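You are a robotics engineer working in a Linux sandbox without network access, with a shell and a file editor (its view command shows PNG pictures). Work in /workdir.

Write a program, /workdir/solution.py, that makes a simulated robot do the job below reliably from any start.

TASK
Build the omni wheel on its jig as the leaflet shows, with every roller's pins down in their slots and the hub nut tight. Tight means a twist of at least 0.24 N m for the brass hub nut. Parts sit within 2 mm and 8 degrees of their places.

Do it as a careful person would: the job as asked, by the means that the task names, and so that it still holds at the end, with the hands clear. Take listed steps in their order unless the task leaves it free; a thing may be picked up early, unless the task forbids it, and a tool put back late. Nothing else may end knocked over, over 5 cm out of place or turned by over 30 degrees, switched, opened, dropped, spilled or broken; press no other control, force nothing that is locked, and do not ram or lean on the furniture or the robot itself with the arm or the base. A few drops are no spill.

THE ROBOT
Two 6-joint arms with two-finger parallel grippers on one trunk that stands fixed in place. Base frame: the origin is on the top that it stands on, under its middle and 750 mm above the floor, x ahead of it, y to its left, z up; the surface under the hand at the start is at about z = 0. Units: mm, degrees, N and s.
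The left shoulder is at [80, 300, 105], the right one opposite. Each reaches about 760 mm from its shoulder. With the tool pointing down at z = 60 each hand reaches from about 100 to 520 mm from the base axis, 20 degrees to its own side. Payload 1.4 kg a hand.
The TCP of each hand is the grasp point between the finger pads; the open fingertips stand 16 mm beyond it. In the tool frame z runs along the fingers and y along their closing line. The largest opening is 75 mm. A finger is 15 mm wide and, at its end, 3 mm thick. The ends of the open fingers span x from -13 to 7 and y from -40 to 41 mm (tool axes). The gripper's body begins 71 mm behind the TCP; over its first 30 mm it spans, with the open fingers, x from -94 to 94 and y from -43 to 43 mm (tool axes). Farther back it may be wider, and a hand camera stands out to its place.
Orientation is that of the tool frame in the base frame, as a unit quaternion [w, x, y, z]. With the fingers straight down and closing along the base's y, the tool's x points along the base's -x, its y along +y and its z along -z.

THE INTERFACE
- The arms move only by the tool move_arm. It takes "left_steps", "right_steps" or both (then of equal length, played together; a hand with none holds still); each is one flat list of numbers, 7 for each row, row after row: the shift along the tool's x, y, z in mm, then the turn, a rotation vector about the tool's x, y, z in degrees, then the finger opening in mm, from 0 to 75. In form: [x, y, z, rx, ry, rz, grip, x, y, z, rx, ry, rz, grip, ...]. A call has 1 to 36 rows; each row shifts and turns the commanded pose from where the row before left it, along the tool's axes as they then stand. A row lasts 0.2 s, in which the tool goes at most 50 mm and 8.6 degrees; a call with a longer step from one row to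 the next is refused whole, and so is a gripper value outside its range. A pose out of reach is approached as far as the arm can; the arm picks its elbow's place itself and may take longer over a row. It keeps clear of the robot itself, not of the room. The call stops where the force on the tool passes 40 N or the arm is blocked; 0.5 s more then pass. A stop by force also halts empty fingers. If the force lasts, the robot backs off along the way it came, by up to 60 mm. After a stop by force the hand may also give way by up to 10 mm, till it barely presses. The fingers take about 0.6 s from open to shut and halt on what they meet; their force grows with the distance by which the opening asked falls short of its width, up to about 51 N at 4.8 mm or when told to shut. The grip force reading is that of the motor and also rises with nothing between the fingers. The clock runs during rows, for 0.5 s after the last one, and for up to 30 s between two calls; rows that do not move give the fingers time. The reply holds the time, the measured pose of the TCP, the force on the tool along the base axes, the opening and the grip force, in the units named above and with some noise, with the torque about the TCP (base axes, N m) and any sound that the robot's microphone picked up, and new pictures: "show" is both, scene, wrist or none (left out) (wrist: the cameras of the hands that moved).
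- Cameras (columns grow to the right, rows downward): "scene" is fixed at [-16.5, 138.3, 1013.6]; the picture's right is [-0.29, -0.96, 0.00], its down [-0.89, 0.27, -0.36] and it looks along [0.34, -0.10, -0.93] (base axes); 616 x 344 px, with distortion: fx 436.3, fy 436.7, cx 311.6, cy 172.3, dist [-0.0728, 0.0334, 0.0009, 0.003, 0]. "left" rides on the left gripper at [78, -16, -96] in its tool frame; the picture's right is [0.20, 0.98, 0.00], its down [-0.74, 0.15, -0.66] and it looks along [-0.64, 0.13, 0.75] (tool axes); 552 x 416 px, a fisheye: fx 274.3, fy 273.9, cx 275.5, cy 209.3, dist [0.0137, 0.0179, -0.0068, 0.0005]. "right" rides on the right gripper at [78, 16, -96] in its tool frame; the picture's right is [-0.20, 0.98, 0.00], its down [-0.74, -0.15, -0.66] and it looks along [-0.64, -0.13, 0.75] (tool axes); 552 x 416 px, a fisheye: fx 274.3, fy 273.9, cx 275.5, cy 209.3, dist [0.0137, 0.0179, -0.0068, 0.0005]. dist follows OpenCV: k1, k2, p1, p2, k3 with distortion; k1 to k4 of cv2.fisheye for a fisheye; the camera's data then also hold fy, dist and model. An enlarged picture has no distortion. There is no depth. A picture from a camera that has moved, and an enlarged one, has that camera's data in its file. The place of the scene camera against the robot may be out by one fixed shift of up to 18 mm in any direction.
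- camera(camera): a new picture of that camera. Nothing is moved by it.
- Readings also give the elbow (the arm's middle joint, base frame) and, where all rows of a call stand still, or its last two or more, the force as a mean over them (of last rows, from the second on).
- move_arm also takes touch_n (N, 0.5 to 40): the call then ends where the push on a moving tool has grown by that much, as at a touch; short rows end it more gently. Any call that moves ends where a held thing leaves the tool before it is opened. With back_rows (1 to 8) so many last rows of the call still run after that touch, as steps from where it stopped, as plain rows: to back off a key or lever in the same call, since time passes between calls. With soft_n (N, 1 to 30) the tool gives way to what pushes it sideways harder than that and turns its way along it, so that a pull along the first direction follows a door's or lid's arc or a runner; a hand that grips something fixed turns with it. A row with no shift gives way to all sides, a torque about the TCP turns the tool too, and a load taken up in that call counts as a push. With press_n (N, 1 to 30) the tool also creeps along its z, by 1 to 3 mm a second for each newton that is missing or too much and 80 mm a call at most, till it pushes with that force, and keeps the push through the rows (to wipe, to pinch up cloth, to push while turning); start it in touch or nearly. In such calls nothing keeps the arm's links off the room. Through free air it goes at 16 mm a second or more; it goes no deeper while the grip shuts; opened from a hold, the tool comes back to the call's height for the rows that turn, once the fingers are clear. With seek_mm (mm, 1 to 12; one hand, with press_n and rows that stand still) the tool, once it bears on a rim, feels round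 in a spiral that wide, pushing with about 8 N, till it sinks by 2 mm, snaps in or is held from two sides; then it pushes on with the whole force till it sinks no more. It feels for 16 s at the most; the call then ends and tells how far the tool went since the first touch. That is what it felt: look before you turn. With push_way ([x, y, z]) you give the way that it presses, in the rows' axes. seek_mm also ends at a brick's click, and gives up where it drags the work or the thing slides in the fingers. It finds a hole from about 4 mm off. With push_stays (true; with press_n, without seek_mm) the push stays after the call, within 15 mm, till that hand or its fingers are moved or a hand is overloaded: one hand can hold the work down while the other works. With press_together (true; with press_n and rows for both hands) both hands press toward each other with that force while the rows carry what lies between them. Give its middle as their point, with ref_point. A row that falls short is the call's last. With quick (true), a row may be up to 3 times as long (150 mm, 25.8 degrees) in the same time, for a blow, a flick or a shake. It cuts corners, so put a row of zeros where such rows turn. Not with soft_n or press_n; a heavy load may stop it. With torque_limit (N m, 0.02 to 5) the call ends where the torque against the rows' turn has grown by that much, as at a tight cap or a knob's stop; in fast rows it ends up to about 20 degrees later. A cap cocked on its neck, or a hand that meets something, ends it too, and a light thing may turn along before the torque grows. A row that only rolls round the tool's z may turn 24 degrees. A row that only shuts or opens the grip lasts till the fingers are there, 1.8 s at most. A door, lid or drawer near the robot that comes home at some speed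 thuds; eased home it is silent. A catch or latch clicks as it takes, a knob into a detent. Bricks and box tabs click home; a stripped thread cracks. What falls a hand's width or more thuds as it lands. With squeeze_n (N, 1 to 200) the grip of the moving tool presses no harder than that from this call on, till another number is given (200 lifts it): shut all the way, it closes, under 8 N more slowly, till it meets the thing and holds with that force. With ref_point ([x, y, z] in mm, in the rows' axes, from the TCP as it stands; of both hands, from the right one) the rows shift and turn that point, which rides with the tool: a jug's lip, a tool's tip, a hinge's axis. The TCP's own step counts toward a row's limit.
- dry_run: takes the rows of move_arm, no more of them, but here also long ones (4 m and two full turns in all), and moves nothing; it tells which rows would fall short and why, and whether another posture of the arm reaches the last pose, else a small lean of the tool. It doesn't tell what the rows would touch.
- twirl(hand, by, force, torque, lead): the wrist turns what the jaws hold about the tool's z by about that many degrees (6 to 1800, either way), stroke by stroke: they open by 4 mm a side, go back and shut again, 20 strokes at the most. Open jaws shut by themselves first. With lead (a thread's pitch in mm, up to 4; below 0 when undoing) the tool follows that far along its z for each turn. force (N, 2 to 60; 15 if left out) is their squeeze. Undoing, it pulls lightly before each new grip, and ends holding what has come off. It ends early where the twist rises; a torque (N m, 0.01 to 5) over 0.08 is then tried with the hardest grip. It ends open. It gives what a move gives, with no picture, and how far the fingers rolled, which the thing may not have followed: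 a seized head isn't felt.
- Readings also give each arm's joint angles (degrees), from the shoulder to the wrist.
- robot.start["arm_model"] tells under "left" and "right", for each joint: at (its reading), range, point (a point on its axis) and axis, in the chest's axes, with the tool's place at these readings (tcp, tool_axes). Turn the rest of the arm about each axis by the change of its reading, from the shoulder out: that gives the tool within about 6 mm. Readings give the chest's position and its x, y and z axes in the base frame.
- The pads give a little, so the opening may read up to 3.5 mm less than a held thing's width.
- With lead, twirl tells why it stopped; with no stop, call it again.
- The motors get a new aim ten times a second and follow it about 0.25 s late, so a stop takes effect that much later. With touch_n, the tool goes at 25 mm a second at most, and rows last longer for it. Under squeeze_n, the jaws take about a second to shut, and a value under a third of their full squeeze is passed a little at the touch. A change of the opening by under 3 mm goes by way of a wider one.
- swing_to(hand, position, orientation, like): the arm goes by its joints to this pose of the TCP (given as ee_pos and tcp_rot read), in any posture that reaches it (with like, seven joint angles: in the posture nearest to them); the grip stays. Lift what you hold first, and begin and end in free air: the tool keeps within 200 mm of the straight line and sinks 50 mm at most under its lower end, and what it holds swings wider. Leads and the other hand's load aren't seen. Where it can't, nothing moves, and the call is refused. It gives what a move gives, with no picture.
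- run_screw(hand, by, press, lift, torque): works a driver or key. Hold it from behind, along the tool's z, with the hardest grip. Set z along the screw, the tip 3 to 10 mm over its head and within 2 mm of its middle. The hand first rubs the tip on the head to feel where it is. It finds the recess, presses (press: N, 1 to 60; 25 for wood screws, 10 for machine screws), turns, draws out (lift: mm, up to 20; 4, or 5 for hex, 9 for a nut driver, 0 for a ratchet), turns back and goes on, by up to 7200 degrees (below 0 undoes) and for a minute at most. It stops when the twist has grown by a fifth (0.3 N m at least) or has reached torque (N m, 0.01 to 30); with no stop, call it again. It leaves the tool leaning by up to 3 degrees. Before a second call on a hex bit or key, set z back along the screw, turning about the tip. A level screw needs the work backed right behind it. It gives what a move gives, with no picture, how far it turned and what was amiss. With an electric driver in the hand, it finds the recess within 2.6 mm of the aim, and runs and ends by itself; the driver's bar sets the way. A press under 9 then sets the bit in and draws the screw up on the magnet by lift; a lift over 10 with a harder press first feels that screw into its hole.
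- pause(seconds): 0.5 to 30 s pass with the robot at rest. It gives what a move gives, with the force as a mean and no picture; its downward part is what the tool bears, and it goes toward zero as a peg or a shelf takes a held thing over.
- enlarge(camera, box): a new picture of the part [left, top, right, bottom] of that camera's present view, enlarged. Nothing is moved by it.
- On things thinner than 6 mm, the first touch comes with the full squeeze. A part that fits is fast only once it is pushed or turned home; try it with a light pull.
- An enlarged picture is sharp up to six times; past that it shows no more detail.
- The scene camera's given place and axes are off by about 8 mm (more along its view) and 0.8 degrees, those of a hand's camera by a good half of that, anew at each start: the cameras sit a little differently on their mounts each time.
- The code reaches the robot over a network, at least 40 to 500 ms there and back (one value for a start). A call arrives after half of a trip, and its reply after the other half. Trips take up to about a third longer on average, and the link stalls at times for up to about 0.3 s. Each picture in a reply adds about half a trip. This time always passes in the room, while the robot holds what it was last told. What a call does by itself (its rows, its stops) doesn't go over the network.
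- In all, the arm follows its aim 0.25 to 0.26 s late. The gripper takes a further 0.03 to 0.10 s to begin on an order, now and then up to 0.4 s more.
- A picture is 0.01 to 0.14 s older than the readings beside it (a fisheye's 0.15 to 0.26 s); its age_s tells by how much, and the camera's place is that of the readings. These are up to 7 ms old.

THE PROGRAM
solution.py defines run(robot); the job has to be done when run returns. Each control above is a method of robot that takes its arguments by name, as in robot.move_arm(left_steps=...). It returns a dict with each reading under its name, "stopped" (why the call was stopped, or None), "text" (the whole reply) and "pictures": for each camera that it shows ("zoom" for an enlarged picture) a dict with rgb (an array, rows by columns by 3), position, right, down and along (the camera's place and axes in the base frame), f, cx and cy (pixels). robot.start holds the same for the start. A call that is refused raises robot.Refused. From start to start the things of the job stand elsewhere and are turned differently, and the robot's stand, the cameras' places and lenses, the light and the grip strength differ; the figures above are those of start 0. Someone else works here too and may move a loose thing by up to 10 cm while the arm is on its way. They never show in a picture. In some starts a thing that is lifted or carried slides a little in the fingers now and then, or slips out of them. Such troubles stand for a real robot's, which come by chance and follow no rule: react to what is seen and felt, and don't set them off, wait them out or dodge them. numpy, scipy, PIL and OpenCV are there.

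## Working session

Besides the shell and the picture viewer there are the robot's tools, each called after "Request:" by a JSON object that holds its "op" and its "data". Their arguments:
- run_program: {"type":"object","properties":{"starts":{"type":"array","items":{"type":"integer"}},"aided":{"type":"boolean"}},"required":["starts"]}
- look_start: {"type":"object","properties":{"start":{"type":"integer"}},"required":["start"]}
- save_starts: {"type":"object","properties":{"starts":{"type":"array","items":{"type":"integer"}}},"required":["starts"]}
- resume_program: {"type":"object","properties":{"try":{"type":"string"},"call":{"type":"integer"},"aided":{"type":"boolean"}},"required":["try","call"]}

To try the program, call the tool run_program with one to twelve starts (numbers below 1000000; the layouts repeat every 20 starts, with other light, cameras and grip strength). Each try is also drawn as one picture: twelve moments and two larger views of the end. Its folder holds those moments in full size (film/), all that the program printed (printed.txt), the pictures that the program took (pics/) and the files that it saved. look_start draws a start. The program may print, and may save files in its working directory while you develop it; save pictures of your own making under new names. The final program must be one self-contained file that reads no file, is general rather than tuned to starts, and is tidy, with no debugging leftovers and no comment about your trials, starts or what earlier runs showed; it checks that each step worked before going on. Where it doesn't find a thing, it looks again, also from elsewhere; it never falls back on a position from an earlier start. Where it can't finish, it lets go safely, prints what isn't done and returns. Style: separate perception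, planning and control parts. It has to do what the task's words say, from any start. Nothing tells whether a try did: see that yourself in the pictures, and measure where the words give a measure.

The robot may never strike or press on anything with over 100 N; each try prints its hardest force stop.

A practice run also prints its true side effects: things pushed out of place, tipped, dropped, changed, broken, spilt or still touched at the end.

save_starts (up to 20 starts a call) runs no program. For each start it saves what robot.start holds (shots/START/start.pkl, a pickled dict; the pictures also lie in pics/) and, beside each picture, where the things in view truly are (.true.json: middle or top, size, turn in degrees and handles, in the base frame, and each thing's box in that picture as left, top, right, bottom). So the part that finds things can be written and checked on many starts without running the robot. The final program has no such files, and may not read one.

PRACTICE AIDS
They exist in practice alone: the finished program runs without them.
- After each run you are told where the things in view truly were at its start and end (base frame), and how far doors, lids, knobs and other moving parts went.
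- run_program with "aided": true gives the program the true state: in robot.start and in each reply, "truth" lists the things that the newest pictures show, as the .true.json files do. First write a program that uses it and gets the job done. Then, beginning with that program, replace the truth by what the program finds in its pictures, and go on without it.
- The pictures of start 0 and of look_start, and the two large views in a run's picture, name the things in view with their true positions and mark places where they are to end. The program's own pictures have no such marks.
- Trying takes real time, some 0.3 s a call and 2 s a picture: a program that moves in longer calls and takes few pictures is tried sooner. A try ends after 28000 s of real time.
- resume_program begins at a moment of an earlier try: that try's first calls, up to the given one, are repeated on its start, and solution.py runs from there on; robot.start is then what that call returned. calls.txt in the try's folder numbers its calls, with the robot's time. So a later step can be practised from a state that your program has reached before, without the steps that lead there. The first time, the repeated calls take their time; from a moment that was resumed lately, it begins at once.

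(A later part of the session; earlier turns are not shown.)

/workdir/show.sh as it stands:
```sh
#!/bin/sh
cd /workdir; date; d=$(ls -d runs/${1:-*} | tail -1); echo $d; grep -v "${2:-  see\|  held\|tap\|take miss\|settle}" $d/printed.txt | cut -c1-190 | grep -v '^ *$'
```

```bash
cd /workdir && cat src/e_kin.py src/f_plan.py src/g_arm.py
```

```text
# =============================================================================
# Planning: an arm's kinematics, corrected by what its camera sees
# =============================================================================

JOINTS = [0, 1, 3, 4, 5, 6]  # the readings' third joint doesn't exist on this arm
BASE, SHOULDER, ELBOW, PITCH, SWAY, ROLL = range(6)
ELBOW_STRAIGHT = 14.0


class Chain:
    """The arm as its readings have it."""

    def __init__(self, model, chest):
        self.home = np.array(model["at"])[JOINTS]
        self.points = np.array(model["point"])[JOINTS] + chest
        self.axes = unit(np.array(model["axis"])[JOINTS])
        self.low, self.high = np.array(model["range"], float)[JOINTS].T
        self.low[ELBOW] = ELBOW_STRAIGHT + 3
        axes = Rotation.from_matrix(np.array(model["tool_axes"]).T).as_matrix()
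        self.home_tool = pose(np.array(model["tcp"]) + chest, axes)
        self.foot = self.points[BASE] * [1, 1, 0]

    def links(self, q):
        """The tool's pose, and a point on each joint's axis and the axis."""
        T, points, axes = np.eye(4), [], []
        for point, axis, R in zip(self.points, self.axes, rot(self.axes * (q - self.home)[:, None])):
            points.append(apply(T, point))
            axes.append(T[:3, :3] @ axis)
            T = T @ pose(point - R @ point, R)
        return T @ self.home_tool, np.array(points), np.array(axes)

    def tool(self, q):
        return self.links(q)[0]

    def rates(self, q):
        """The tool's shift and turn for a degree of each joint."""
        T, points, axes = self.links(q)
        return np.vstack([np.radians(np.cross(axes, T[:3, 3] - points)).T, axes.T])


class Kinematics:
    """The arm as it truly stands. A Kalman filter learns its errors from parts that lie still."""

    # Joint zeros (6), sag of the three lifting joints, the stand's tilt (2) and height,
    # and the shift (3) and turn (3) of the tool with its camera.
    SPREAD = [0.3, 1.5, 1.5, 3, 2, 2, 0.5, 0.5, 0.5, 0.7, 0.7, 3, 2, 2, 2, 0.4, 0.6, 0.4]

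    def __init__(self, chain, mount):
        self.chain, self.mount = chain, mount
        self.state = np.zeros(len(self.SPREAD))
        self.cover = np.diag(np.square(self.SPREAD))
        self.marks = {}

    def tool(self, q, state=None):
        x = self.state if state is None else state
        T, points, axes = self.chain.links(q)
        levers = -np.cross(axes, apply(T, [-44, 0, -150]) - points)[:, 2] / 300
        T = self.chain.tool(q + x[:6] + np.r_[0, x[6:9], 0, 0] * levers)
        stand = pose(self.chain.foot + x[11] * UP, rot([x[9], x[10], 0])) @ pose(-self.chain.foot)
        return stand @ T @ pose(x[12:15], rot(x[15:18]))

    def camera(self, q, state=None):
        return self.tool(q, state) @ self.mount

    def joints(self, goal, near=None):
        """The readings at which the tool truly has that pose; None if it is out of reach."""
        chain = self.chain
        if near is None:
            way, side = bearing(goal[:3, 3] - chain.foot), chain.axes[BASE, 2]
            near = [side * way, 30, 80, 65, 90, side * wrap(way - bearing(-goal[:3, 0]))]
        q = np.array(near, float)
        for _ in range(16):
            T = self.tool(q)
            miss = np.r_[goal[:3, 3] - T[:3, 3], rotvec(goal[:3, :3] @ T[:3, :3].T)]
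            if abs(miss).max() < 0.02:
                return q
            step = np.linalg.lstsq(chain.rates(q + self.state[:6]), miss, rcond=None)[0]
            last, q = q, np.clip(q + step * min(1, 30 / abs(step).max()), chain.low, chain.high)
            if abs(q - last).max() < 1e-3:
                break
        return None

    def lifted(self, q, height, point=(0, 0, 12)):
        """The joints with that point of the tool raised by the shoulder alone."""
        q = np.array(q, float)
        goal = apply(self.tool(q), point)[2] + height
        for _ in range(4):
            q[SHOULDER] += (goal - apply(self.tool(q), point)[2]) / self.chain.rates(q)[2, SHOULDER]
        return q

    def _new_mark(self, name, T, floor):
        if name not in self.marks:
            self.marks[name] = len(self.state)
            self.state, self.cover = np.pad(self.state, (0, 4)), np.pad(self.cover, (0, 4))
        mark = slice(self.marks[name], self.marks[name] + 4)
        self.state[mark] = [T[0, 3], T[1, 3], np.mean(floor), bearing(T[:3, 0])]
        self.cover[mark, :] = self.cover[:, mark] = 0
        self.cover[mark, mark] = np.diag(np.square([100, 100, 0.2 + np.ptp(floor) / 2, 30]))

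    def learn(self, name, q, seen, floor, period):
        """Takes in a level part, seen at that pose in the camera; floor bounds its foot's height."""
        noise = np.diag(np.square([0.5, 0.5, 0.5, 0.15, 0.15, 0.15] if period else
                                  [0.6, 0.6, 0.7, 0.6, 0.6, 1e4]))

        def misses(x):
            T, mark = self.camera(q, x) @ seen, x[self.marks[name]:]
            turn = wrap(bearing(T[:3, 0]) - mark[3], 60)
            return np.r_[T[:3, 3] - mark[:3], np.degrees(T[:2, 2]), turn]

        for anew in (name not in self.marks, True):  # a part that doesn't agree has been moved
            if anew:
                self._new_mark(name, self.camera(q) @ seen, floor)
            x = self.state
            for _ in range(2):
                H = jacobian(misses, x)
                miss, S = misses(x) + H @ (self.state - x), H @ self.cover @ H.T + noise
                gain = self.cover @ H.T @ inv(S)
                x = self.state - gain @ miss
            if miss @ inv(S) @ miss < 30:
                self.state, self.cover = x, self.cover - gain @ S @ gain.T
                return



# =============================================================================
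# Planning: grasps and ways
# =============================================================================

TRAVEL = 135.0  # height of the TCP between places
FRONT = 425.0  # on its way the TCP stays this side of the leaflet, which leans at the back
BESIDE_LEAFLET = 505.0  # what lies farther ahead is reached past the leaflet's edge
HAND = np.array([(x, side * y, z) for side in (-1, 1) for x, y, z in
                 [(-94, 50, -71), (17, 46, -62), (92, 30, -88), (-100, 45, -120), (-100, 45, -200)]])


class Grip:
    """How a part is held: its width, the opening before, the squeeze and the fingertips' level."""

    def __init__(self, width, opening, squeeze, tips):
        self.width, self.opening, self.squeeze, self.tips = width, opening, squeeze, tips


GRIPS = {HUB: Grip(20, 52, 40, 24), MIDDLE: Grip(2 * BOSS, 66, 40, 16), COVER: Grip(2 * BOSS, 68, 30, 6.5),
         NUT: Grip(35, 52, 25, 3), ROLLER: Grip(2 * ROLLER_RADIUS, 44, 18, -4.5)}
PAD, TIP = -1.5, 15.0  # the middle of a fingertip, along the tool's x and z


def hold_of(shape, slant=0.0):
    """A part's pose in the tool; slant turns it about the closing line."""
    tips = GRIPS[shape].tips
    if shape is ROLLER:
        return pose([PAD - 0.12 * slant, 0, TIP + tips], rot([0, slant, 0]) @ DOWN) @ lying([0, 0, 0], 0)
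    corner = 6.5 * np.sin(np.radians(abs(slant)))
    return pose([PAD, 0, TIP], rot([0, slant, 0]) @ DOWN) @ pose([-0.1 * slant, 0, -tips - corner / 2])


def matched(shape, T, goal):
    """Of the poses that look the same as goal, the nearest to T."""
    axis = goal[:3, 2] * (1 if goal[:3, 2] @ T[:3, 2] > 0 else -1)
    R = rot(turn_between(T[:3, 2], axis)) @ T[:3, :3]
    if shape.period:
        R = R @ rot([0, 0, wrap(bearing(R.T @ goal[:3, 0]), shape.period)])
    return pose(goal[:3, 3], R)


def tool_for(shape, hold, goal, near):
    """The tool's pose, close to near, that has the held part at goal."""
    return matched(shape, near @ hold, goal) @ inv(hold)


def strain(kin, T):
    """How awkward a pose is: near the joints' ends, the arm's full stretch or the leaflet."""
    q = kin.joints(T)
    if q is None:
        return np.inf
    room = np.minimum(q - kin.chain.low, kin.chain.high - q) / [10, 10, 26, 10, 10, 18]
    body = apply(T, HAND)
    if T[0, 3] > BESIDE_LEAFLET and T[1, 3] > 200:
        overhang = 2 * abs(wrap(bearing(-T[:3, 0]) + 3))
    else:
        overhang = max(0, (body[:, 0] - 0.36 * body[:, 2])[body[:, 1] < 390].max(initial=0) - 450) / 3
    return (60 * (np.maximum(1 - room, 0) ** 2).sum() + overhang + abs(q[ROLL]) / 40
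            + max(0, 45 - body[:, 2].min()) / 2)


def easiest(kin, shape, hold, goal, leans=(0,), allowed=lambda T: True):
    """The strain and the pose of the tool that best brings the part, held like that, to goal."""
    if shape is ROLLER:
        axis = goal[:3, 2]
        level = matched(shape, lying(goal[:3, 3], bearing(axis)), goal)
        ways = [(0.5 * abs(lean), level @ spin(lean) @ pose(R=rot([flip, 0, 0])))
                for lean in leans for flip in (0, 180)]
    else:
        start = goal if shape.period else goal @ spin(-3 - bearing(goal[:3, 0]))
        ways = [(0, start @ spin(angle)) for angle in np.arange(0, 360, shape.period or 20)]
    best = (np.inf, None)
    for cost, T in sorted(ways, key=lambda way: way[0]):
        T = T @ inv(hold)
        if cost < best[0] and allowed(T):
            best = min(best, (cost + strain(kin, T), T), key=lambda way: way[0])
    return best


def clears_shaft(T, wheel):
    levels = np.vstack([np.linspace(a, b, 6) for side in (-1, 1) for a, b in
                        zip(finger_levels(26, side), finger_levels(26, side)[1:])])
    levels[..., 0] = np.clip(levels[..., 0], -5, 5)
    P = apply(inv(wheel) @ T, levels.reshape(-1, 3))
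    return (norm(P[:, :2], axis=1) > np.interp(P[:, 2], [SHAFT_TOP, STUD_TOP + 2, 90], [15, 8, 0])).all()


def plan_place(kin, shape, hold, wheel, seat):
    return easiest(kin, shape, hold, wheel @ seat, np.arange(-28, 29, 4),
                   lambda T: shape is not ROLLER or clears_shaft(T, wheel))


def plan_grasp(kin, shape, where, wheel, seat):
    """The hold and the tool's pose for taking a part that lies at where; None if out of reach."""
    slants = (0, 7, -7, 14, -14, 21, -21) if shape is ROLLER else (0, *range(12, 46, 3))
    best = (np.inf, None)
    for slant in slants:
        hold, cost = hold_of(shape, slant), abs(slant) if shape is ROLLER else 30 * bool(slant) + slant
        if cost < best[0]:
            more, T = easiest(kin, shape, hold, where, np.arange(-24, 25, 8))
            if shape is ROLLER:
                more += plan_place(kin, shape, hold, wheel, seat)[0]
            best = min(best, (cost + more, (hold, T)), key=lambda way: way[0])
    return best[1]


def overhead(kin, q):
    """The joints at the height for travel over those of q."""
    T = kin.tool(q)
    rise = max(0.0, TRAVEL - T[2, 3])
    aside = 0.12 * rise if T[0, 3] > BESIDE_LEAFLET and T[1, 3] > 200 else 0
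    for share in (1, 0.75, 0.5, 0.25):
        high = kin.joints(pose([0, aside, share * rise]) @ T, q)
        if high is not None and high[ELBOW] > 28 and high[PITCH] < kin.chain.high[PITCH] - 4:
            return kin.lifted(high, (1 - share) * rise)
    return kin.lifted(q, rise)


def straight(kin, start, end, pace):
    """Joints that take the TCP along a line, so many mm at a time."""
    a, b = kin.tool(start)[:3, 3], kin.tool(end)[:3, 3]
    path = []
    for share in np.linspace(0, 1, 2 + int(norm(b - a) / pace))[1:]:
        q = start + share * (end - start)
        path.append(shifted(kin, q, a + share * (b - a)))
    return path


def shifted(kin, q, position):
    """The joints near q with the TCP at that position, turned as little as it can be."""
    low, high = np.minimum(q, kin.chain.low + [5, 5, 11, 5, 5, 5]), np.maximum(q, kin.chain.high - 4)
    for _ in range(5):
        J = kin.chain.rates(q) * np.array([1, 1, 1, 1.5, 1.5, 1.5])[:, None]
        miss = np.r_[position - kin.tool(q)[:3, 3], 0, 0, 0]
        step = np.linalg.solve(J.T @ J + 0.05 * np.eye(6), J.T @ miss)
        J[:, ((q <= low) & (step < 0)) | ((q >= high) & (step > 0))] = 0
        q = np.clip(q + np.linalg.solve(J.T @ J + 0.05 * np.eye(6), J.T @ miss), low, high)
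    return q


def crossing(kin, start, end):
    """Joints for the way between two overhead poses, round the arm's foot."""
    path = []
    for q in np.linspace(start, end, 2 + int(np.max(abs(end - start) / [4.5, 6, 8, 7, 7, 7]))):
        x, y, z = kin.tool(q)[:3, 3]
        path.append(shifted(kin, q, np.array([min(x, FRONT), y, max(z, TRAVEL)])))
    if norm(kin.tool(start)[:3, 3] - kin.tool(end)[:3, 3]) < 60 and abs(end - start)[ROLL] < 20:
        return straight(kin, start, end, 20)
    return straight(kin, start, path[0], 25) + path + straight(kin, path[-1], end, 20)


class Entry:
    """How a part goes in: heights over its seat, and how well it has to be lined up."""

    def __init__(self, hover, gates, caught, slack, yaw):
        self.hover = hover  # clear of everything
        self.gates = gates  # where the fit begins along and across the part
        self.caught = caught  # from here on the fit guides it
        self.tolerance = np.array([*slack, yaw])


ENTRIES = {HUB: Entry(15, (9, 9), 6, (0.6, 0.6), 1.0),
           MIDDLE: Entry(49.5, (33.5, 33.5), 30, (0.6, 0.6), 0.6),
           COVER: Entry(28, (12, 12), 8.5, (0.6, 0.6), 0.6),
           NUT: Entry(14, (9, 9), 6.5, (0.45, 0.45), 180),
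           ROLLER: Entry(15, (10, 4), -1.5, (0.3, 0.55), 0.8)}


def lengthwise(shape, T):
    return T[:3, 2] if shape is ROLLER else T[:3, 0]


def entry_misses(kin, shape, hold, goal, q):
    """By how much the held part misses its gates when the shoulder lowers it from q."""
    along = heading(bearing(lengthwise(shape, goal)))
    height = (kin.tool(q) @ hold)[2, 3] - goal[2, 3]
    misses = []
    for gate, way in zip(ENTRIES[shape].gates, (along, np.cross(UP, along))):
        T = kin.tool(kin.lifted(q, gate - height, hold[:3, 3])) @ hold
        misses.append((T - goal)[:3, 3] @ way)
    turn = wrap(bearing(lengthwise(shape, T)) - bearing(along), 60)
    return np.r_[misses, turn * (shape is not NUT)]


def wrist_turns(kin, shape, hold, goal, q):
    """The turns of the wrist's joints that line the held part up."""
    def misses(wrist):
        return entry_misses(kin, shape, hold, goal, np.r_[q[:PITCH], wrist])

    miss, J = misses(q[PITCH:]), jacobian(misses, q[PITCH:])
    n = 3 if abs(miss[2]) > 0.7 * ENTRIES[shape].tolerance[2] else 2
    return np.pad(-np.linalg.solve(J[:n, :n], miss[:n]), (0, 3 - n))

# =============================================================================
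# Control: one arm
# =============================================================================


class Trouble(Exception):
    """A step didn't work; it may be tried again."""


class Arm:
    """Drives an arm by its joints, whose friction makes each trail its aim by a learnt angle."""

    RUN_UP = np.array([2.0, 4.8, 3.4, -3.2, 3.0, 3.0])  # every precise stop is made from this side
    JOG_GAIN, JOG_LEAST = 0.45, np.array([0.03, 0.04, 0.2])

    def __init__(self, robot, side):
        self.robot, self.side = robot, side
        self.chain = Chain(robot.start["arm_model"][side], np.array(robot.start["chest position"]))
        self.lag = {1: np.array([0.4, 0.9, 0.8, 0.8, 0.7, 0.7]),
                    -1: np.array([-0.4, -1.3, -0.7, -0.8, -0.7, -0.7])}
        self.breakaway = {1: np.array([1.2, 1.25, 0.9]), -1: np.array([1.2, 1.25, 0.9])}
        self._read(robot.pause(seconds=0.5))
        self.grip = float(np.clip(self.width, 0, 75))
        self.wide = View(robot.camera(camera=side)["pictures"][side])
        self.kin = Kinematics(self.chain, inv(self.chain.tool(self.q)) @ self.wide.read)
        self.finger_margin, self.cast = 10.0, colour_cast(self.wide)
        self.reset_aim()

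    # --- readings

    def _read(self, reply):
        self.reply = reply
        q = np.array(reply[self.side + "_joint angles"])[JOINTS]
        J = self.chain.rates(q)[:3]  # the position has finer digits than the angles
        miss = reply[self.side + "_ee_pos"] - self.chain.tool(q)[:3, 3]
        self.q = q + J.T @ np.linalg.solve(J @ J.T + 16 * np.eye(3), miss)
        self.width = reply[self.side + "_grip_width"]

    @property
    def tool(self):
        return self.kin.tool(self.q)

    def _view(self, picture):
        view = View(picture)
        view.pose, view.cast = self.kin.camera(self.q), self.cast
        view.hidden = hand_mask(view, self.kin.mount, self.width, self.finger_margin)
        return view

    def picture(self):
        return self._view(self.robot.camera(camera=self.side)["pictures"][self.side])

    def enlarged(self, points):
        """A picture that just takes in these points of the room."""
        X = apply(inv(self.kin.camera(self.q)), points)
        xy = np.clip(X[:, :2] / np.maximum(X[:, 2:], 20), -1.1, 1.1)
        xs, ys = np.linspace(xy.min(0), xy.max(0), 3).T
        grid = self.wide.project([[(x, y, 1) for x in xs] for y in ys])
        low = np.array([grid[:, 0, 0].max(), grid[0, :, 1].max()])
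        high = np.array([grid[:, 2, 0].min(), grid[2, :, 1].min()])
        half = np.maximum((high - low) / 2, 44)
        middle = np.clip((low + high) / 2, 20, self.wide.size - 20)
        box = np.r_[np.maximum(middle - half, 0), np.minimum(middle + half, self.wide.size)]
        reply = self.robot.enlarge(camera=self.side, box=[int(v) for v in box])
        return self._view(reply["pictures"]["zoom"])

    # --- moves

    def reset_aim(self):
        """Sets the aim to where the arm is, so that steps can be reckoned from it."""
        self.aim = np.clip(self.q, self.chain.low + 0.5, self.chain.high - 0.5)
        T = self.chain.tool(self.aim)
        self._read(self.robot.swing_to(
            hand=self.side, position=T[:3, 3].tolist(), like=np.insert(self.aim, 2, 0).tolist(),
            orientation=np.roll(Rotation.from_matrix(T[:3, :3]).as_quat(), 1).tolist()))

    def _send(self, rows, **options):
        self._read(self.robot.move_arm(**{self.side + "_steps": np.ravel(rows).tolist()}, **options))
        return self.reply["stopped"]

    def _back_out(self):
        """After a stop the aim isn't known: goes up by plain steps and sets it anew."""
        T = self.chain.tool(self.q)
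        up = T[:3, :3].T @ unit(UP - 0.6 * T[:3, 2]) * np.clip(125 - T[2, 3], 0, 70) / 6
        self._send([[*up, 0, 0, 0, self.grip]] * 6)
        self.reset_aim()

    def play(self, aims, still=2, **options):
        """Sends the aim through these joint angles, a row for each unless the step is too long."""
        rows, here = [], self.chain.tool(self.aim)
        for aim in aims:
            aim = np.clip(aim, self.chain.low + 0.5, self.chain.high - 0.5)
            whole = inv(here) @ self.chain.tool(aim)
            n = 1 + int(max(norm(whole[:3, 3]) / 36, norm(rotvec(whole)) / 7.2,
                            abs(aim - self.aim).max() / 9))
            for q in np.linspace(self.aim, aim, n + 1)[1:]:
                step = inv(here) @ self.chain.tool(q)
                here = here @ step
                if norm(step[:3, 3]) > 49 or norm(rotvec(step)) > 8.5:
                    half = pose(step[:3, 3] / 2, rot(rotvec(step) / 2))
                    rows.append([*half[:3, 3], *rotvec(half), self.grip])
                    step = inv(half) @ step
                rows.append([*step[:3, 3], *rotvec(step), self.grip])
            self.aim = aim
        rows += [[0, 0, 0, 0, 0, 0, self.grip]] * still
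        for first in range(0, len(rows), 36):
            stopped = self._send(rows[first:first + 36], **options)
            if stopped:
                self._back_out()
                raise Trouble(f"the {self.side} arm stopped: {stopped}")

    def set_grip(self, opening, squeeze=None):
        self.grip = float(opening)
        self.play([], still=6 if squeeze else 2, **({"squeeze_n": squeeze} if squeeze else {}))

    def led(self, path):
        """Aims that lead each joint along the path by as much as it trails."""
        aims, last, lead = [], self.q, np.clip(self.aim - self.q, self.lag[-1], self.lag[1])
        for q in path:
            lead = np.select([q - last > 0.05, q - last < -0.05], [self.lag[1], self.lag[-1]], lead)
            aims.append(q + lead)
            last = q
        return aims

    def follow(self, path, **options):
        self.play(self.led(path), **options)

    def settle(self, q, via=()):
        """Comes to rest at q with every joint's friction and play taken up the same way."""
        ways = np.sign(self.RUN_UP)
        aim = q + np.where(ways > 0, self.lag[1], self.lag[-1])
        self.play(self.led(via) + [aim - self.RUN_UP * k for k in (1, 1, 2 / 3, 1 / 3, 0)])
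        dbg('    settle', self.side, len(via), self.q - q, self.aim - self.q, (self.tool - self.kin.tool(q))[:3, 3])
        change = 0.6 * np.clip(self.aim - self.q - (aim - q), -1, 1)
        for way in (1, -1):  # a load shifts both lags of a lifting joint; elsewhere it's friction
            self.lag[way] += change * np.where(ways == way, 1, [-1, 0.5, 0.5, 0.5, -0.5, -1])

    def swing_shoulder(self, angle, pace=0.7):
        """Raises or lowers the tool by the shoulder alone: friction holds the other joints."""
        aim = self.aim.copy()
        aim[SHOULDER] = angle + self.lag[1 if angle > self.q[SHOULDER] else -1][SHOULDER]
        self.play(np.linspace(self.aim, aim, 2 + int(abs(aim - self.aim).max() / pace))[1:])

    def jog_wrist(self, turns):
        """Turns the wrist's joints by small angles, with a pulse too short to make them run on."""
        turns = np.clip(turns, -0.5, 0.5) * (abs(turns) > self.JOG_LEAST)
        before, rest = self.q, self.q + (self.lag[1] + self.lag[-1]) / 2
        kick = np.sign(turns) * np.where(turns > 0, self.breakaway[1], self.breakaway[-1])
        self.play([rest + np.r_[0, 0, 0, pulse]
                   for pulse in (0 * turns, kick + turns / self.JOG_GAIN, turns)], still=1)
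        short = np.sign(turns) * (turns - (self.q - before)[PITCH:])
        dbg('    tap', turns, self.q - before, kick)
        for way in (1, -1):
            change = np.clip(0.5 * short / self.JOG_GAIN, -0.3, 0.3) * (way * turns > 0)
            self.breakaway[way] = np.clip(self.breakaway[way] + change, 0.3, 2.5)

    def relax(self):
        """Takes the push off whatever the tool touches."""
        self.play([self.q + (self.lag[1] + self.lag[-1]) / 2], still=1)

    def line_to(self, q, pace=18):
        """Goes straight to a precise stop."""
        start = q - self.RUN_UP / 2
        far = norm((self.kin.tool(start) - self.tool)[:3, 3]) > 30
        self.settle(q, straight(self.kin, self.q, start, pace) if far else [])

    def rise(self):
        top = overhead(self.kin, self.q)
        if self.tool[2, 3] < TRAVEL - 8:
            path = straight(self.kin, self.q, top, 5)
            self.follow(path[:4] + path[4:-1:4] + [top], still=0)

    def travel(self, q):
        """Goes up and over to the place above q."""
        self.rise()
        top = overhead(self.kin, q)
        self.settle(top, crossing(self.kin, self.q, top))
```

```bash
cd /workdir && cat src/h_eye.py src/i_work.py src/x5.py src/z_dev.py
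```

```text
# =============================================================================
# Perception: looking with a hand's camera
# =============================================================================

LEAST_SUPPORT = 0.62  # of a drawing's outline must show in an enlarged picture


class Sighting:
    """A part as a camera saw it; its pose in the room improves as the kinematics are learnt."""

    def __init__(self, arm, T):
        self.kin, self.q, self.T = arm.kin, arm.q, T

    @property
    def pose(self):
        return self.kin.camera(self.q) @ self.T


def extent(shape, T, margin):
    """Points round a part."""
    radius = ROLLER_RADIUS if shape is ROLLER else shape.radius
    top = min(shape.top, 22) if shape is HUB else shape.top
    return apply(T, [(x, y, z) for x, y in ring(radius + margin, 12)
                     for z in (shape.bottom - margin * (shape is ROLLER), top + margin * (shape is ROLLER))])


def tilt_of(shape, T):
    tilt = np.degrees(np.arccos(np.clip(T[2, 2], -1, 1)))
    return abs(90 - tilt) if shape is ROLLER else tilt


class Eye:
    """What one hand's camera knows of the wheel and of the part in the fingers."""

    def __init__(self, arm, wheel):
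        self.arm, self.wheel = arm, wheel
        self.wheel_seen = None
        self.practised = False  # whether the arm's errors have been learnt
        self.held = self.hold = None

    def screen(self, view):
        """What the held part hides."""
        if self.held is None:
            return None
        return view.silhouette(self.held, inv(self.arm.kin.mount) @ self.hold, 1 + view.f[0] / 150)

    def measure(self, shape, near, span, turns=(0,), view=None):
        """Fits a part, known to be within span mm of near, to an enlarged picture."""
        view = view or self.arm.enlarged(extent(shape, near, span + 3))
        tilt = 0.3 if self.practised and shape is not ROLLER and not shape.period else 5.0
        fit = locate(view, shape, level(shape, near), span, turns if shape.period else (0,),
                     self.screen(view), tilt)
        dbg('  see', NAMES.get(shape, 'wheel'), fit.support, fit.count, (view.pose @ fit.T)[:3, 3], 'd', (view.pose @ fit.T - near)[:3, 3], 'tilt', tilt_of(shape, view.pose @ fit.T), 'yaw', bearing(lengthwise(shape, view.pose @ fit.T)))
        note('see', shape=NAMES.get(shape, 'wheel'), T=fit.T, near=near, arm=self.arm, eye=self)
        if fit.support < LEAST_SUPPORT or fit.count < 70 or not right_colour(view, shape, fit.T):
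            return None
        return Sighting(self.arm, fit.T)

    def learn(self, name, shape, seen, floor):
        if shape is not ROLLER and tilt_of(shape, seen.pose) < 9:
            self.arm.kin.learn(name, seen.q, seen.T, floor, shape.period)

    def candidates(self, shape):
        """Rough poses of what looks like that part in the whole of the present view."""
        view, found = self.arm.picture(), []
        for near in spot(view, shape):
            fit = locate(view, shape, near, 5, hidden=self.screen(view))
            if fit.support > 0.58 and right_colour(view, shape, fit.T):
                found.append(view.pose @ fit.T if shape in FACES else near)
        return found

    def see_held(self, view):
        """Finds how the part now sits in the fingers."""
        mount = self.arm.kin.mount
        if self.arm.width < GRIPS[self.held].width - 7:
            raise Trouble(f"{NAMES[self.held]} has left the fingers")
        fit = fit_shape(view, self.held, inv(mount) @ self.hold, 3.0)
        fit = fit_shape(view, self.held, fit.T, 1.0)
        if fit.support < 0.75:
            for slant in (0, -10, 10, -20, 20):
                near = self.arm.tool @ pose([0, 0, 10], rot([0, slant, 0])) @ pose([0, 0, -10]) @ self.hold
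                fit = max(fit, locate(view, self.held, near, 10), key=lambda f: f.support)
        dbg('  held', fit.support, fit.count, (mount @ fit.T)[:3, 3], (mount @ fit.T)[:3, 2] * 57.3, 'd', (mount @ fit.T - self.hold)[:3, 3], 'w', self.arm.width)
        note('held', shape=NAMES[self.held], T=fit.T, arm=self.arm, eye=self)
        if fit.support < 0.5:
            raise Trouble(f"{NAMES[self.held]} doesn't sit well in the fingers")
        self.hold = mount @ fit.T

    def watch(self, span=3.0, turns=(0,), learn=False):
        """One picture of the wheel and of the held part."""
        near = self.wheel_seen.pose
        points = [extent(JIG, near, span), extent(JIG, raised(near, 36), 0)]
        if self.held is not None:
            points.append(extent(self.held, self.arm.tool @ self.hold, 2))
        view = self.arm.enlarged(np.vstack(points))
        if self.held is not None:
            self.see_held(view)
        seen = self.measure(self.wheel.shape, near, span, turns, view)
        if seen is None:
            raise Trouble("the wheel isn't where it was")
        if not self.wheel.parts:
            seen.T = seen.T @ spin(bearing(near[:3, 0]) - bearing(seen.pose[:3, 0]))
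        if learn:
            self.learn("wheel", self.wheel.shape, seen, (0, 0))
        self.wheel_seen = seen
        return view

    def peg_bearing(self):
        jig = level(JIG, self.wheel_seen.pose)
        view = self.arm.enlarged(extent(PEG, raised(jig, 8), 0))
        hidden = self.screen(view)
        starts = search_shape(view, PEG, inv(view.pose) @ jig, 3, np.arange(0, 60, 5), hidden, 0.5)
        fit = max((fit_shape(view, PEG, T, 0.7, hidden, 0.05) for T in starts), key=lambda f: f.support)
        fit = fit_shape(view, PEG, fit.T, 0.4, hidden, 0.05)
        dbg('peg', fit.support, fit.count, wrap(bearing((view.pose @ fit.T)[:3, 0]), 60))
        return bearing((view.pose @ fit.T)[:3, 0]) if fit.support > 0.5 and fit.count > 70 else None


# =============================================================================
# Control: finding, taking and fitting a part with one hand
# =============================================================================

# Places to look from, as distance and bearing from the arm's foot toward the other arm.
LOOKOUTS = [(220, -15), (340, -8), (335, 38), (200, 55), (350, 65), (330, -45), (150, -60)]


class Worker:
    def __init__(self, robot, side, wheel):
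        self.arm = Arm(robot, side)
        self.kin, self.wheel = self.arm.kin, wheel
        self.eye = Eye(self.arm, wheel)
        self.inward = -1 if side == "left" else 1

    def lookout(self, radius, angle, yaw=0.0):
        way = self.inward * angle
        return pose(self.arm.chain.foot + radius * heading(way) + TRAVEL * UP, rot([0, 0, way + yaw]) @ DOWN)

    def joints(self, T, near=None):
        q = self.kin.joints(T, near)
        if q is None:
            raise Trouble(f"the {self.arm.side} arm doesn't reach {np.round(T[:3, 3])}")
        return q

    def park(self):
        self.arm.travel(self.joints(self.lookout(260, -15)))

    def find_own_fingers(self):
        """Learns where the camera sits on the hand from the fingertips before the bare table."""
        arm = self.arm
        for place in ((230, 75), (180, 60), (180, 85), (300, 50), (250, 10), (250, 65, 30)):
            arm.travel(self.joints(self.lookout(*place)))
            tips, mount = [], self.kin.mount
            for opening in (22, 75):
                arm.set_grip(opening)
                corners = [(x, side * (opening / 2 + 30), 14) for x in (-25, 35) for side in (-1, 1)]
                view = arm.enlarged(apply(arm.tool @ self.kin.mount @ inv(mount), corners))
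                rays = {side: find_fingertip(view, mount, side, arm.width) for side in (-1, 1)}
                tips += [(side, arm.width, ray) for side, ray in rays.items() if ray is not None]
                if len(tips) < 2:
                    break
                mount, miss = fit_mount(self.kin.mount, tips)
                dbg(arm.side, 'mount', len(tips), miss, (mount - self.kin.mount)[:3, 3])
            if len(tips) >= 3 and miss < 0.3:
                self.kin.mount, arm.finger_margin = mount, 1.2
                return
        raise Trouble(f"the {arm.side} camera doesn't make out the fingertips")

    # --- finding

    def look_over(self, point, yaw=0.0):
        """Brings the camera over a point, or as near as the leaflet and the arm's reach allow."""
        way = point - self.arm.chain.foot
        T = self.lookout(norm(way[:2]), self.inward * bearing(way), yaw) @ pose([-30, 0, 0])
        way = (T[:3, 3] - self.arm.chain.foot)[:2]
        near, far = (T[:3, 3] + np.r_[unit(way) * np.clip(norm(way), 130, reach) - way, 0]
                     for reach in (350, 440))
        far[0] = min(far[0], FRONT - 25)
        self.arm.travel(shifted(self.kin, self.joints(pose(near, T[:3, :3])), far))

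    def find_here(self, shape, wanted=lambda T: True):
        for near in [T for T in self.eye.candidates(shape) if wanted(T)][:4]:
            seen = self.eye.measure(shape, near, 8, (-4, 0, 4))
            if seen and tilt_of(shape, seen.pose) < 14:
                return seen
        return None

    def find(self, shape, last=None, wanted=lambda T: True):
        """Looks for a loose part, first near its last place, then from everywhere."""
        self.arm.grip = 75.0
        places = [self.lookout(*place) for place in LOOKOUTS]
        if last is not None:
            self.look_over(last)
            seen = self.find_here(shape, wanted)
            if seen:
                return seen
            places.sort(key=lambda T: norm(T[:2, 3] - last[:2]))
        for T in places:
            self.arm.travel(self.joints(T))
            seen = self.find_here(shape, wanted)
            if seen:
                return seen
        raise Trouble(f"the {self.arm.side} hand doesn't find {NAMES[shape]}")

    def study(self, name, shape, seen, floor):
        """Looks at a part from several sides, which tells the arm's errors."""
        self.eye.learn(name, shape, seen, floor)
        for yaw in (-65, 0, 65):
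            self.look_over(seen.pose[:3, 3], yaw)
            again = self.eye.measure(shape, seen.pose, 20, (-5, 0, 5))
            if again:
                seen = again
                self.eye.learn(name, shape, seen, floor)
        self.eye.practised = True
        dbg('state', self.kin.state[:18], self.arm.lag)
        return seen

    def find_peg(self):
        """Turns the wheel's frame to the peg, once two sides agree on its bearing."""
        eye, found = self.eye, []
        for yaw in (-40, 35, 0, -75, 75, 15):
            self.look_over(eye.wheel_seen.pose[:3, 3], yaw)
            eye.watch(12, learn=True)
            angle = eye.peg_bearing()
            if angle is not None:
                gaps = [wrap(other - angle, 60) for other in found]
                found.append(angle)
                if gaps and abs(min(gaps, key=abs)) < 2:
                    turn = angle + min(gaps, key=abs) / 2 - bearing(eye.wheel_seen.pose[:3, 0])
                    eye.wheel_seen.T = eye.wheel_seen.T @ spin(turn)
                    return
        raise Trouble("the jig's peg can't be made out")

    # --- taking

    def take(self, shape, seen, seat):
        arm, eye, grip = self.arm, self.eye, GRIPS[shape]
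        plan = plan_grasp(self.kin, shape, level(shape, seen.pose), eye.wheel_seen.pose, seat)
        if plan is None:
            raise Trouble(f"the {arm.side} arm doesn't reach {NAMES[shape]}")
        hold, tool = plan
        arm.grip = grip.opening
        arm.travel(self.joints(tool))
        for span, height in ((14, 22), (7, 0), (4, 0), (4, 0), (4, None)):
            seen = eye.measure(shape, seen.pose, span, (-4, 0, 4))
            if seen is None:
                raise Trouble(f"{NAMES[shape]} isn't where it was")
            eye.learn(NAMES[shape], shape, seen, (0, TRAY_FLOOR))
            tool = tool_for(shape, hold, level(shape, seen.pose), tool)
            miss = (inv(tool) @ arm.tool)[:3, 3]
            dbg('take miss', miss)
            if (abs(miss) < [1.3, 1.6, 1.0]).all() or height is None:
                break
            arm.line_to(self.joints(raised(tool, height), arm.q))
        eye.hold = inv(arm.tool) @ seen.pose
        eye.hold[1, 3] = 0
        arm.relax()
        arm.set_grip(0, grip.squeeze)
        dbg('gripped', arm.width, arm.reply[arm.side + '_grip_force'], eye.hold[:3, 3])
        if not -4.5 < arm.width - grip.width < 3:
            self.let_go(grip.opening)
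            raise Trouble(f"the fingers didn't close on {NAMES[shape]}")
        eye.held = shape
        arm.swing_shoulder(self.kin.lifted(arm.q, 6)[SHOULDER])
        arm.rise()

    def let_go(self, opening, clear=14):
        arm = self.arm
        arm.relax()
        arm.set_grip(opening)
        self.eye.held = None
        arm.swing_shoulder(self.kin.lifted(arm.q, clear)[SHOULDER])

    # --- fitting

    def height_over(self, seat):
        return (inv(self.eye.wheel_seen.pose) @ self.arm.tool @ self.eye.hold)[2, 3] - seat[2, 3]

    def line_up(self, seat, tool):
        """Brings the held part over its seat, so well that the shoulder alone can lower it in."""
        arm, eye, kin, shape = self.arm, self.eye, self.kin, self.eye.held
        entry = ENTRIES[shape]
        for attempt in range(12):
            goal = eye.wheel_seen.pose @ seat
            tool = tool_for(shape, eye.hold, goal, tool)
            gate = self.joints(raised(tool, entry.gates[0]), arm.q)
            hover = kin.lifted(gate, entry.hover - entry.gates[0], eye.hold[:3, 3])
            here, there = arm.tool @ eye.hold, kin.tool(hover) @ eye.hold
            miss = entry_misses(kin, shape, eye.hold, goal, arm.q)
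            dbg('line up', miss, 'dz', here[2, 3] - there[2, 3], 'tilt', norm(turn_between(here[:3, 2], there[:3, 2])))
            if (abs(here[2, 3] - there[2, 3]) > 2.5 or norm(miss[:2]) > 3 or abs(miss[2]) > 2.5
                    or norm(turn_between(here[:3, 2], there[:3, 2])) > (2.5 if shape is ROLLER else 1.3)):
                arm.line_to(hover)
            elif (abs(miss) > entry.tolerance * (1 + 0.15 * max(0, attempt - 4))).any():
                for _ in range(5):
                    arm.jog_wrist(wrist_turns(kin, shape, eye.hold, goal, arm.q))
                    if (abs(entry_misses(kin, shape, eye.hold, goal, arm.q)) < 0.8 * entry.tolerance).all():
                        break
            else:
                return tool
            eye.watch(6 if attempt == 0 else 3, learn=attempt == 0)
        raise Trouble(f"{NAMES[shape]} doesn't line up")

    def lower(self, seat, tool):
        arm, eye, entry = self.arm, self.eye, ENTRIES[self.eye.held]
        drop = entry.caught - self.height_over(seat)
        arm.swing_shoulder(self.kin.lifted(arm.q, drop, eye.hold[:3, 3])[SHOULDER], 0.45)
        dbg('caught?', self.height_over(seat))
        if eye.held not in (ROLLER, NUT):
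            arm.follow(straight(self.kin, arm.q, self.joints(raised(tool, -4), arm.q), 3.5))
        dbg('down?', self.height_over(seat))
        eye.watch()
        dbg('LOWERED', NAMES[eye.held], self.height_over(seat), (inv(eye.wheel_seen.pose @ seat) @ arm.tool @ eye.hold)[:3, 3])

    def put_in(self, seat):
        arm, eye, shape = self.arm, self.eye, self.eye.held
        tool = plan_place(self.kin, shape, eye.hold, eye.wheel_seen.pose, seat)[1]
        if tool is None:
            raise Trouble(f"the {arm.side} arm doesn't reach the seat of {NAMES[shape]}")
        arm.travel(self.joints(tool))
        eye.watch(10, (-3, 0, 3), learn=True)
        tool = self.line_up(seat, tool)
        if shape in (ROLLER, NUT):
            hold = eye.hold
            eye.see_held(arm.enlarged(extent(shape, arm.tool @ eye.hold, 8)))
            eye.hold = hold
        self.lower(seat, tool)


def level(shape, T):
    """The pose that a part seen at T has if it lies flat."""
    axis = unit(T[:3, 2] * [1, 1, 0]) if shape is ROLLER else UP
    return pose(T[:3, 3], rot(turn_between(T[:3, 2], axis)) @ T[:3, :3])


class Wheel:
    """What has been built so far."""

    def __init__(self):
        self.parts, self.rollers, self.shape = [], [], JIG

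    def redraw(self):
        self.shape = draw_wheel(self.parts, self.rollers)

def run(robot):
    wheel=Wheel();L=Worker(robot,'left',wheel);R=Worker(robot,'right',wheel)
    R.find_own_fingers();R.park();L.find_own_fingers()
    hub=L.study('hub',HUB,L.find(HUB),(0,4))
    L.eye.wheel_seen=L.find(JIG,np.array([280.,100,0]));L.find_peg()
    def plate(shape,seen):
        seat=pose([0,0,SEATS[shape]]);L.take(shape,seen,seat);L.put_in(seat)
        if shape is NUT: return
        L.let_go(GRIPS[shape].opening);L.arm.travel(L.arm.q);wheel.parts.append(shape);wheel.redraw();L.eye.watch(5,(-4,0,4),True)
        k=L.eye.measure(shape,L.eye.wheel_seen.pose@seat,4);dbg('PLACED',(inv(L.eye.wheel_seen.pose@seat)@k.pose)[:3,3])
    def rollers(layer):
        L.park()
        if layer==0:
            w=L.eye.wheel_seen.pose;R.look_over(w[:3,3]);R.eye.wheel_seen=R.study('wheel',wheel.shape,R.eye.measure(wheel.shape,w,35,(-8,-4,0,4,8)),(0,0))
        for k in range(6):
            seat=roller_seat(layer,k)
            seen=R.find(ROLLER,np.array([320.,-160,0]),lambda T:norm(T[:2,3]-R.eye.wheel_seen.pose[:2,3])>85)
            R.take(ROLLER,seen,seat);R.put_in(seat);R.let_go(26)
            wheel.rollers.append((layer,k));wheel.redraw();v=R.eye.watch()
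            for vv in (v,None):
                s=R.eye.measure(ROLLER,R.eye.wheel_seen.pose@seat,4,view=vv)
                if s: dbg('PLACED',(inv(R.eye.wheel_seen.pose@seat)@s.pose)[:3,3])
        R.park()
    plate(HUB,hub);rollers(0);plate(MIDDLE,L.find(MIDDLE));plate(COVER,L.find(COVER))
    plate(NUT,L.find(NUT,np.array([380.,200,0])))
    for k in range(3):
        r=robot.twirl(hand='left',by=720,force=20,torque=.35,lead=1.5);dbg(r['text'])
    L.arm._read(r);L.arm.grip=50;L.arm.reset_aim();L.let_go(50);L.arm.travel(L.arm.q);v=L.eye.watch(5)
    s=L.eye.measure(NUT,raised(L.eye.wheel_seen.pose,NUT_SEAT),8);dbg((inv(L.eye.wheel_seen.pose)@s.pose)[:3,3])


# ---- dev harness
import pickle as _pk, traceback as _tb
np.set_printoptions(precision=2, suppress=True, linewidth=170)
_run = run
class _Rec:
    def __init__(s, r): s._r = r; s.log = []; s.start = r.start; s.Refused = r.Refused; s.n = 0; s.t = 0; s.truth = r.start.get('truth')
    def __getattr__(s, name):
        def f(**k):
            try: r = getattr(s._r, name)(**k)
            except s.Refused as e: s.log.append((name, k, str(e))); raise
            c = dict(r); c['pictures'] = {n: {a: b for a, b in p.items() if a != 'rgb'} for n, p in r['pictures'].items()}
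            s.log.append((name, k, c)); s.t = r.get('t', s.t)
            if r['pictures']: s.n += 1; s.truth = r.get('truth')
            extra = [l for l in r['text'].split('\n') if not l.startswith(('t:', 'left', 'right', 'chest', 'taken')) and 'times;' not in l]
            if extra: print('   !!', len(s.log), name, extra)
            return r
        return f
def dbg(*a): print(f'[c{len(_R.log)} p{_R.n} t{_R.t:.0f}]', *[round(float(x), 2) if isinstance(x, (float, np.floating)) else x for x in a])
_N = []
def note(kind, arm, eye, **k):
    _N.append(dict(k, kind=kind, call=len(_R.log), n=_R.n, side=arm.side, q=arm.q, width=arm.width, mount=arm.kin.mount, cam=arm.kin.camera(arm.q), cast=arm.cast, state=arm.kin.state[:18].copy(),
        held=NAMES.get(eye.held), hold=eye.hold, parts=[NAMES[p] for p in eye.wheel.parts], rollers=list(eye.wheel.rollers), wheel=eye.wheel_seen and eye.wheel_seen.pose))
def run(robot):
    global _R
    _R = _Rec(robot)
    try: _run(_R)
    except Exception: print(_tb.format_exc())
    finally:
        if 'replay' not in robot.start: _pk.dump(({k: v for k, v in robot.start.items() if k != 'pictures'}, _R.log, _N), open('rec.pkl', 'wb'))
        print(' ' * 3000)
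```

```bash
cd /workdir && cat src/x6.py && cat an.py && ./show.sh '014*' zzz | tail -n 62 | cut -c1-150
```

```text
def run(robot):
    a=Arm(robot,'right');rng=np.random.default_rng(0);U=Arm.RUN_UP;ch=a.chain
    V={'cur':[1,1,2/3,1/3,0],'slow':[.5,1,1,1,*np.linspace(1,0,11)],'big':[1,2,2,2,*np.linspace(2,0,7)],'ease':[.7,1.4,1.4,1.4,1,.7,.5,.35,.22,.12,.05,0],'bang':[.4,.8,.8,.8,.8,0],
       'dith':[.7,.7,-.6,-.6,.5,.5,-.43,-.43,.37,.37,-.32,-.32,.27,.27,-.22,-.22,.18,.18,-.14,-.14,0],'buzz':[.8*(-1)**k*(1-k/20) for k in range(21)],'swing':[.5,1,1]}
    for r,yaw in ((450,40),):
        T0=ch.tool(np.array([57,50,40,78,90,59.]));a.travel(a.kin.joints(T0))
        for nm,ks in V.items():
            E=[];Q=[]
            for i in range(9):
                q=a.kin.joints(pose(rng.normal(0,1.5,3))@T0)
                a.play([q-U*k for k in ks])
                if nm=='swing': a.q=q;a.reset_aim()
                E.append((a.tool-ch.tool(q))[:3,3]@rot([0,0,60]));Q.append(q-a.q)
            print(r,nm,np.std(E[1:],0),np.mean(Q[1:],0),np.std(Q[1:],0))
from cad import *
import sys,os
for f in sorted(glob.glob('src/[d-w]_*.py')): exec(open(f).read())
dbg=lambda *a:print(*[round(float(x),2) if isinstance(x,(float,np.floating)) else x for x in a]);note=lambda *a,**k:0
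BY={v:k for k,v in NAMES.items()}
class Run:
    def __init__(s,d):
        s.d=sorted(glob.glob(f'runs/{d}'))[-1];s.start,s.log,s.notes=ld(s.d+'/rec.pkl');s.files=[f for f in sorted(glob.glob(s.d+'/pics/*.png'),key=lambda f:int(f.split('/')[-1].split('_')[0])) if '/000_' not in f]
    def pic(s,n):
        f=s.files[n-1];p=dict([list(c['pictures'].values())[0] for _,_,c in s.log if isinstance(c,dict) and c['pictures']][n-1]);p['rgb']=cv2.imread(f)[...,::-1];return View(p)
    def view(s,N):
        v=s.pic(N['n']);v.pose=N['cam'];v.cast=N['cast'];v.hidden=hand_mask(v,N['mount'],N['width'],1.2);return v
    def shape(s,N): return BY.get(N['shape']) or draw_wheel([BY[p] for p in N['parts']],N['rollers'])
    def screen(s,N,v): return v.silhouette(BY[N['held']],inv(N['mount'])@N['hold'],1+v.f[0]/150) if N['held'] and N['kind']!='held' else None
    def draw(s,n,k=1):
        v=s.pic(n);im=cv2.resize(v.rgb,None,fx=k,fy=k,interpolation=cv2.INTER_CUBIC)
        for N in s.notes:
            if N['n']==n and 'shape' in N:
                v=s.view(N);overlay(v,s.shape(N),N['T'],s.screen(N,v),im,k,(0,255,255) if N['kind']=='held' else (0,255,0))
        cv2.putText(im,str(n),(3,18),0,.6,(255,255,0),2);return im
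if __name__=='__main__':
    r=Run(sys.argv[1]);ns=sys.argv[2:]
    ims=[r.pic(int(n[1:])).rgb if n[0]=='r' else r.draw(int(n)) for n in ns]
    mont(ims,min(len(ims),3 if len(ims)<10 else 4),'v/a.png',1 if len(ims)<7 else .75)
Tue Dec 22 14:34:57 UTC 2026
runs/014_start0
[c5 p1 t11]     settle right 16 [ 0.04  0.94 -1.87  1.14 -0.41 -0.1 ] [ 0.36 -0.04  2.67 -1.94  1.11  0.8 ] [-1.05  1.11  0.65]
450 cur [0.88 0.73 2.43] [ 0.34  1.29  0.24 -0.59  0.81  0.82] [0.09 0.52 0.74 0.43 0.14 0.11]
450 slow [0.71 0.55 2.85] [ 0.36  1.2   0.44 -0.69  0.7   0.72] [0.08 0.49 0.51 0.35 0.11 0.11]
450 big [0.76 0.47 1.56] [ 0.25  0.88  1.05 -1.04  0.77  0.76] [0.07 0.47 0.77 0.5  0.08 0.15]
450 ease [0.57 0.51 1.85] [ 0.33  0.88  0.62 -0.68  0.8   0.74] [0.06 0.32 0.39 0.29 0.12 0.07]
450 bang [0.75 0.92 2.58] [ 0.22  0.52  1.45 -1.09  0.81  0.69] [0.11 0.55 0.67 0.41 0.08 0.14]
450 dith [1.4  0.43 4.32] [-0.02 -0.79  1.28 -0.51  0.01  0.01] [0.06 0.33 0.89 0.4  0.05 0.1 ]
450 buzz [1.47 0.31 4.6 ] [-0.05 -0.81  0.62 -0.4   0.01 -0.16] [0.05 0.27 0.63 0.24 0.06 0.07]
450 swing [0.76 0.3  0.66] [ 0.38  1.51  0.67 -1.13  1.05  1.05] [0.05 0.25 0.41 0.17 0.07 0.07]
```

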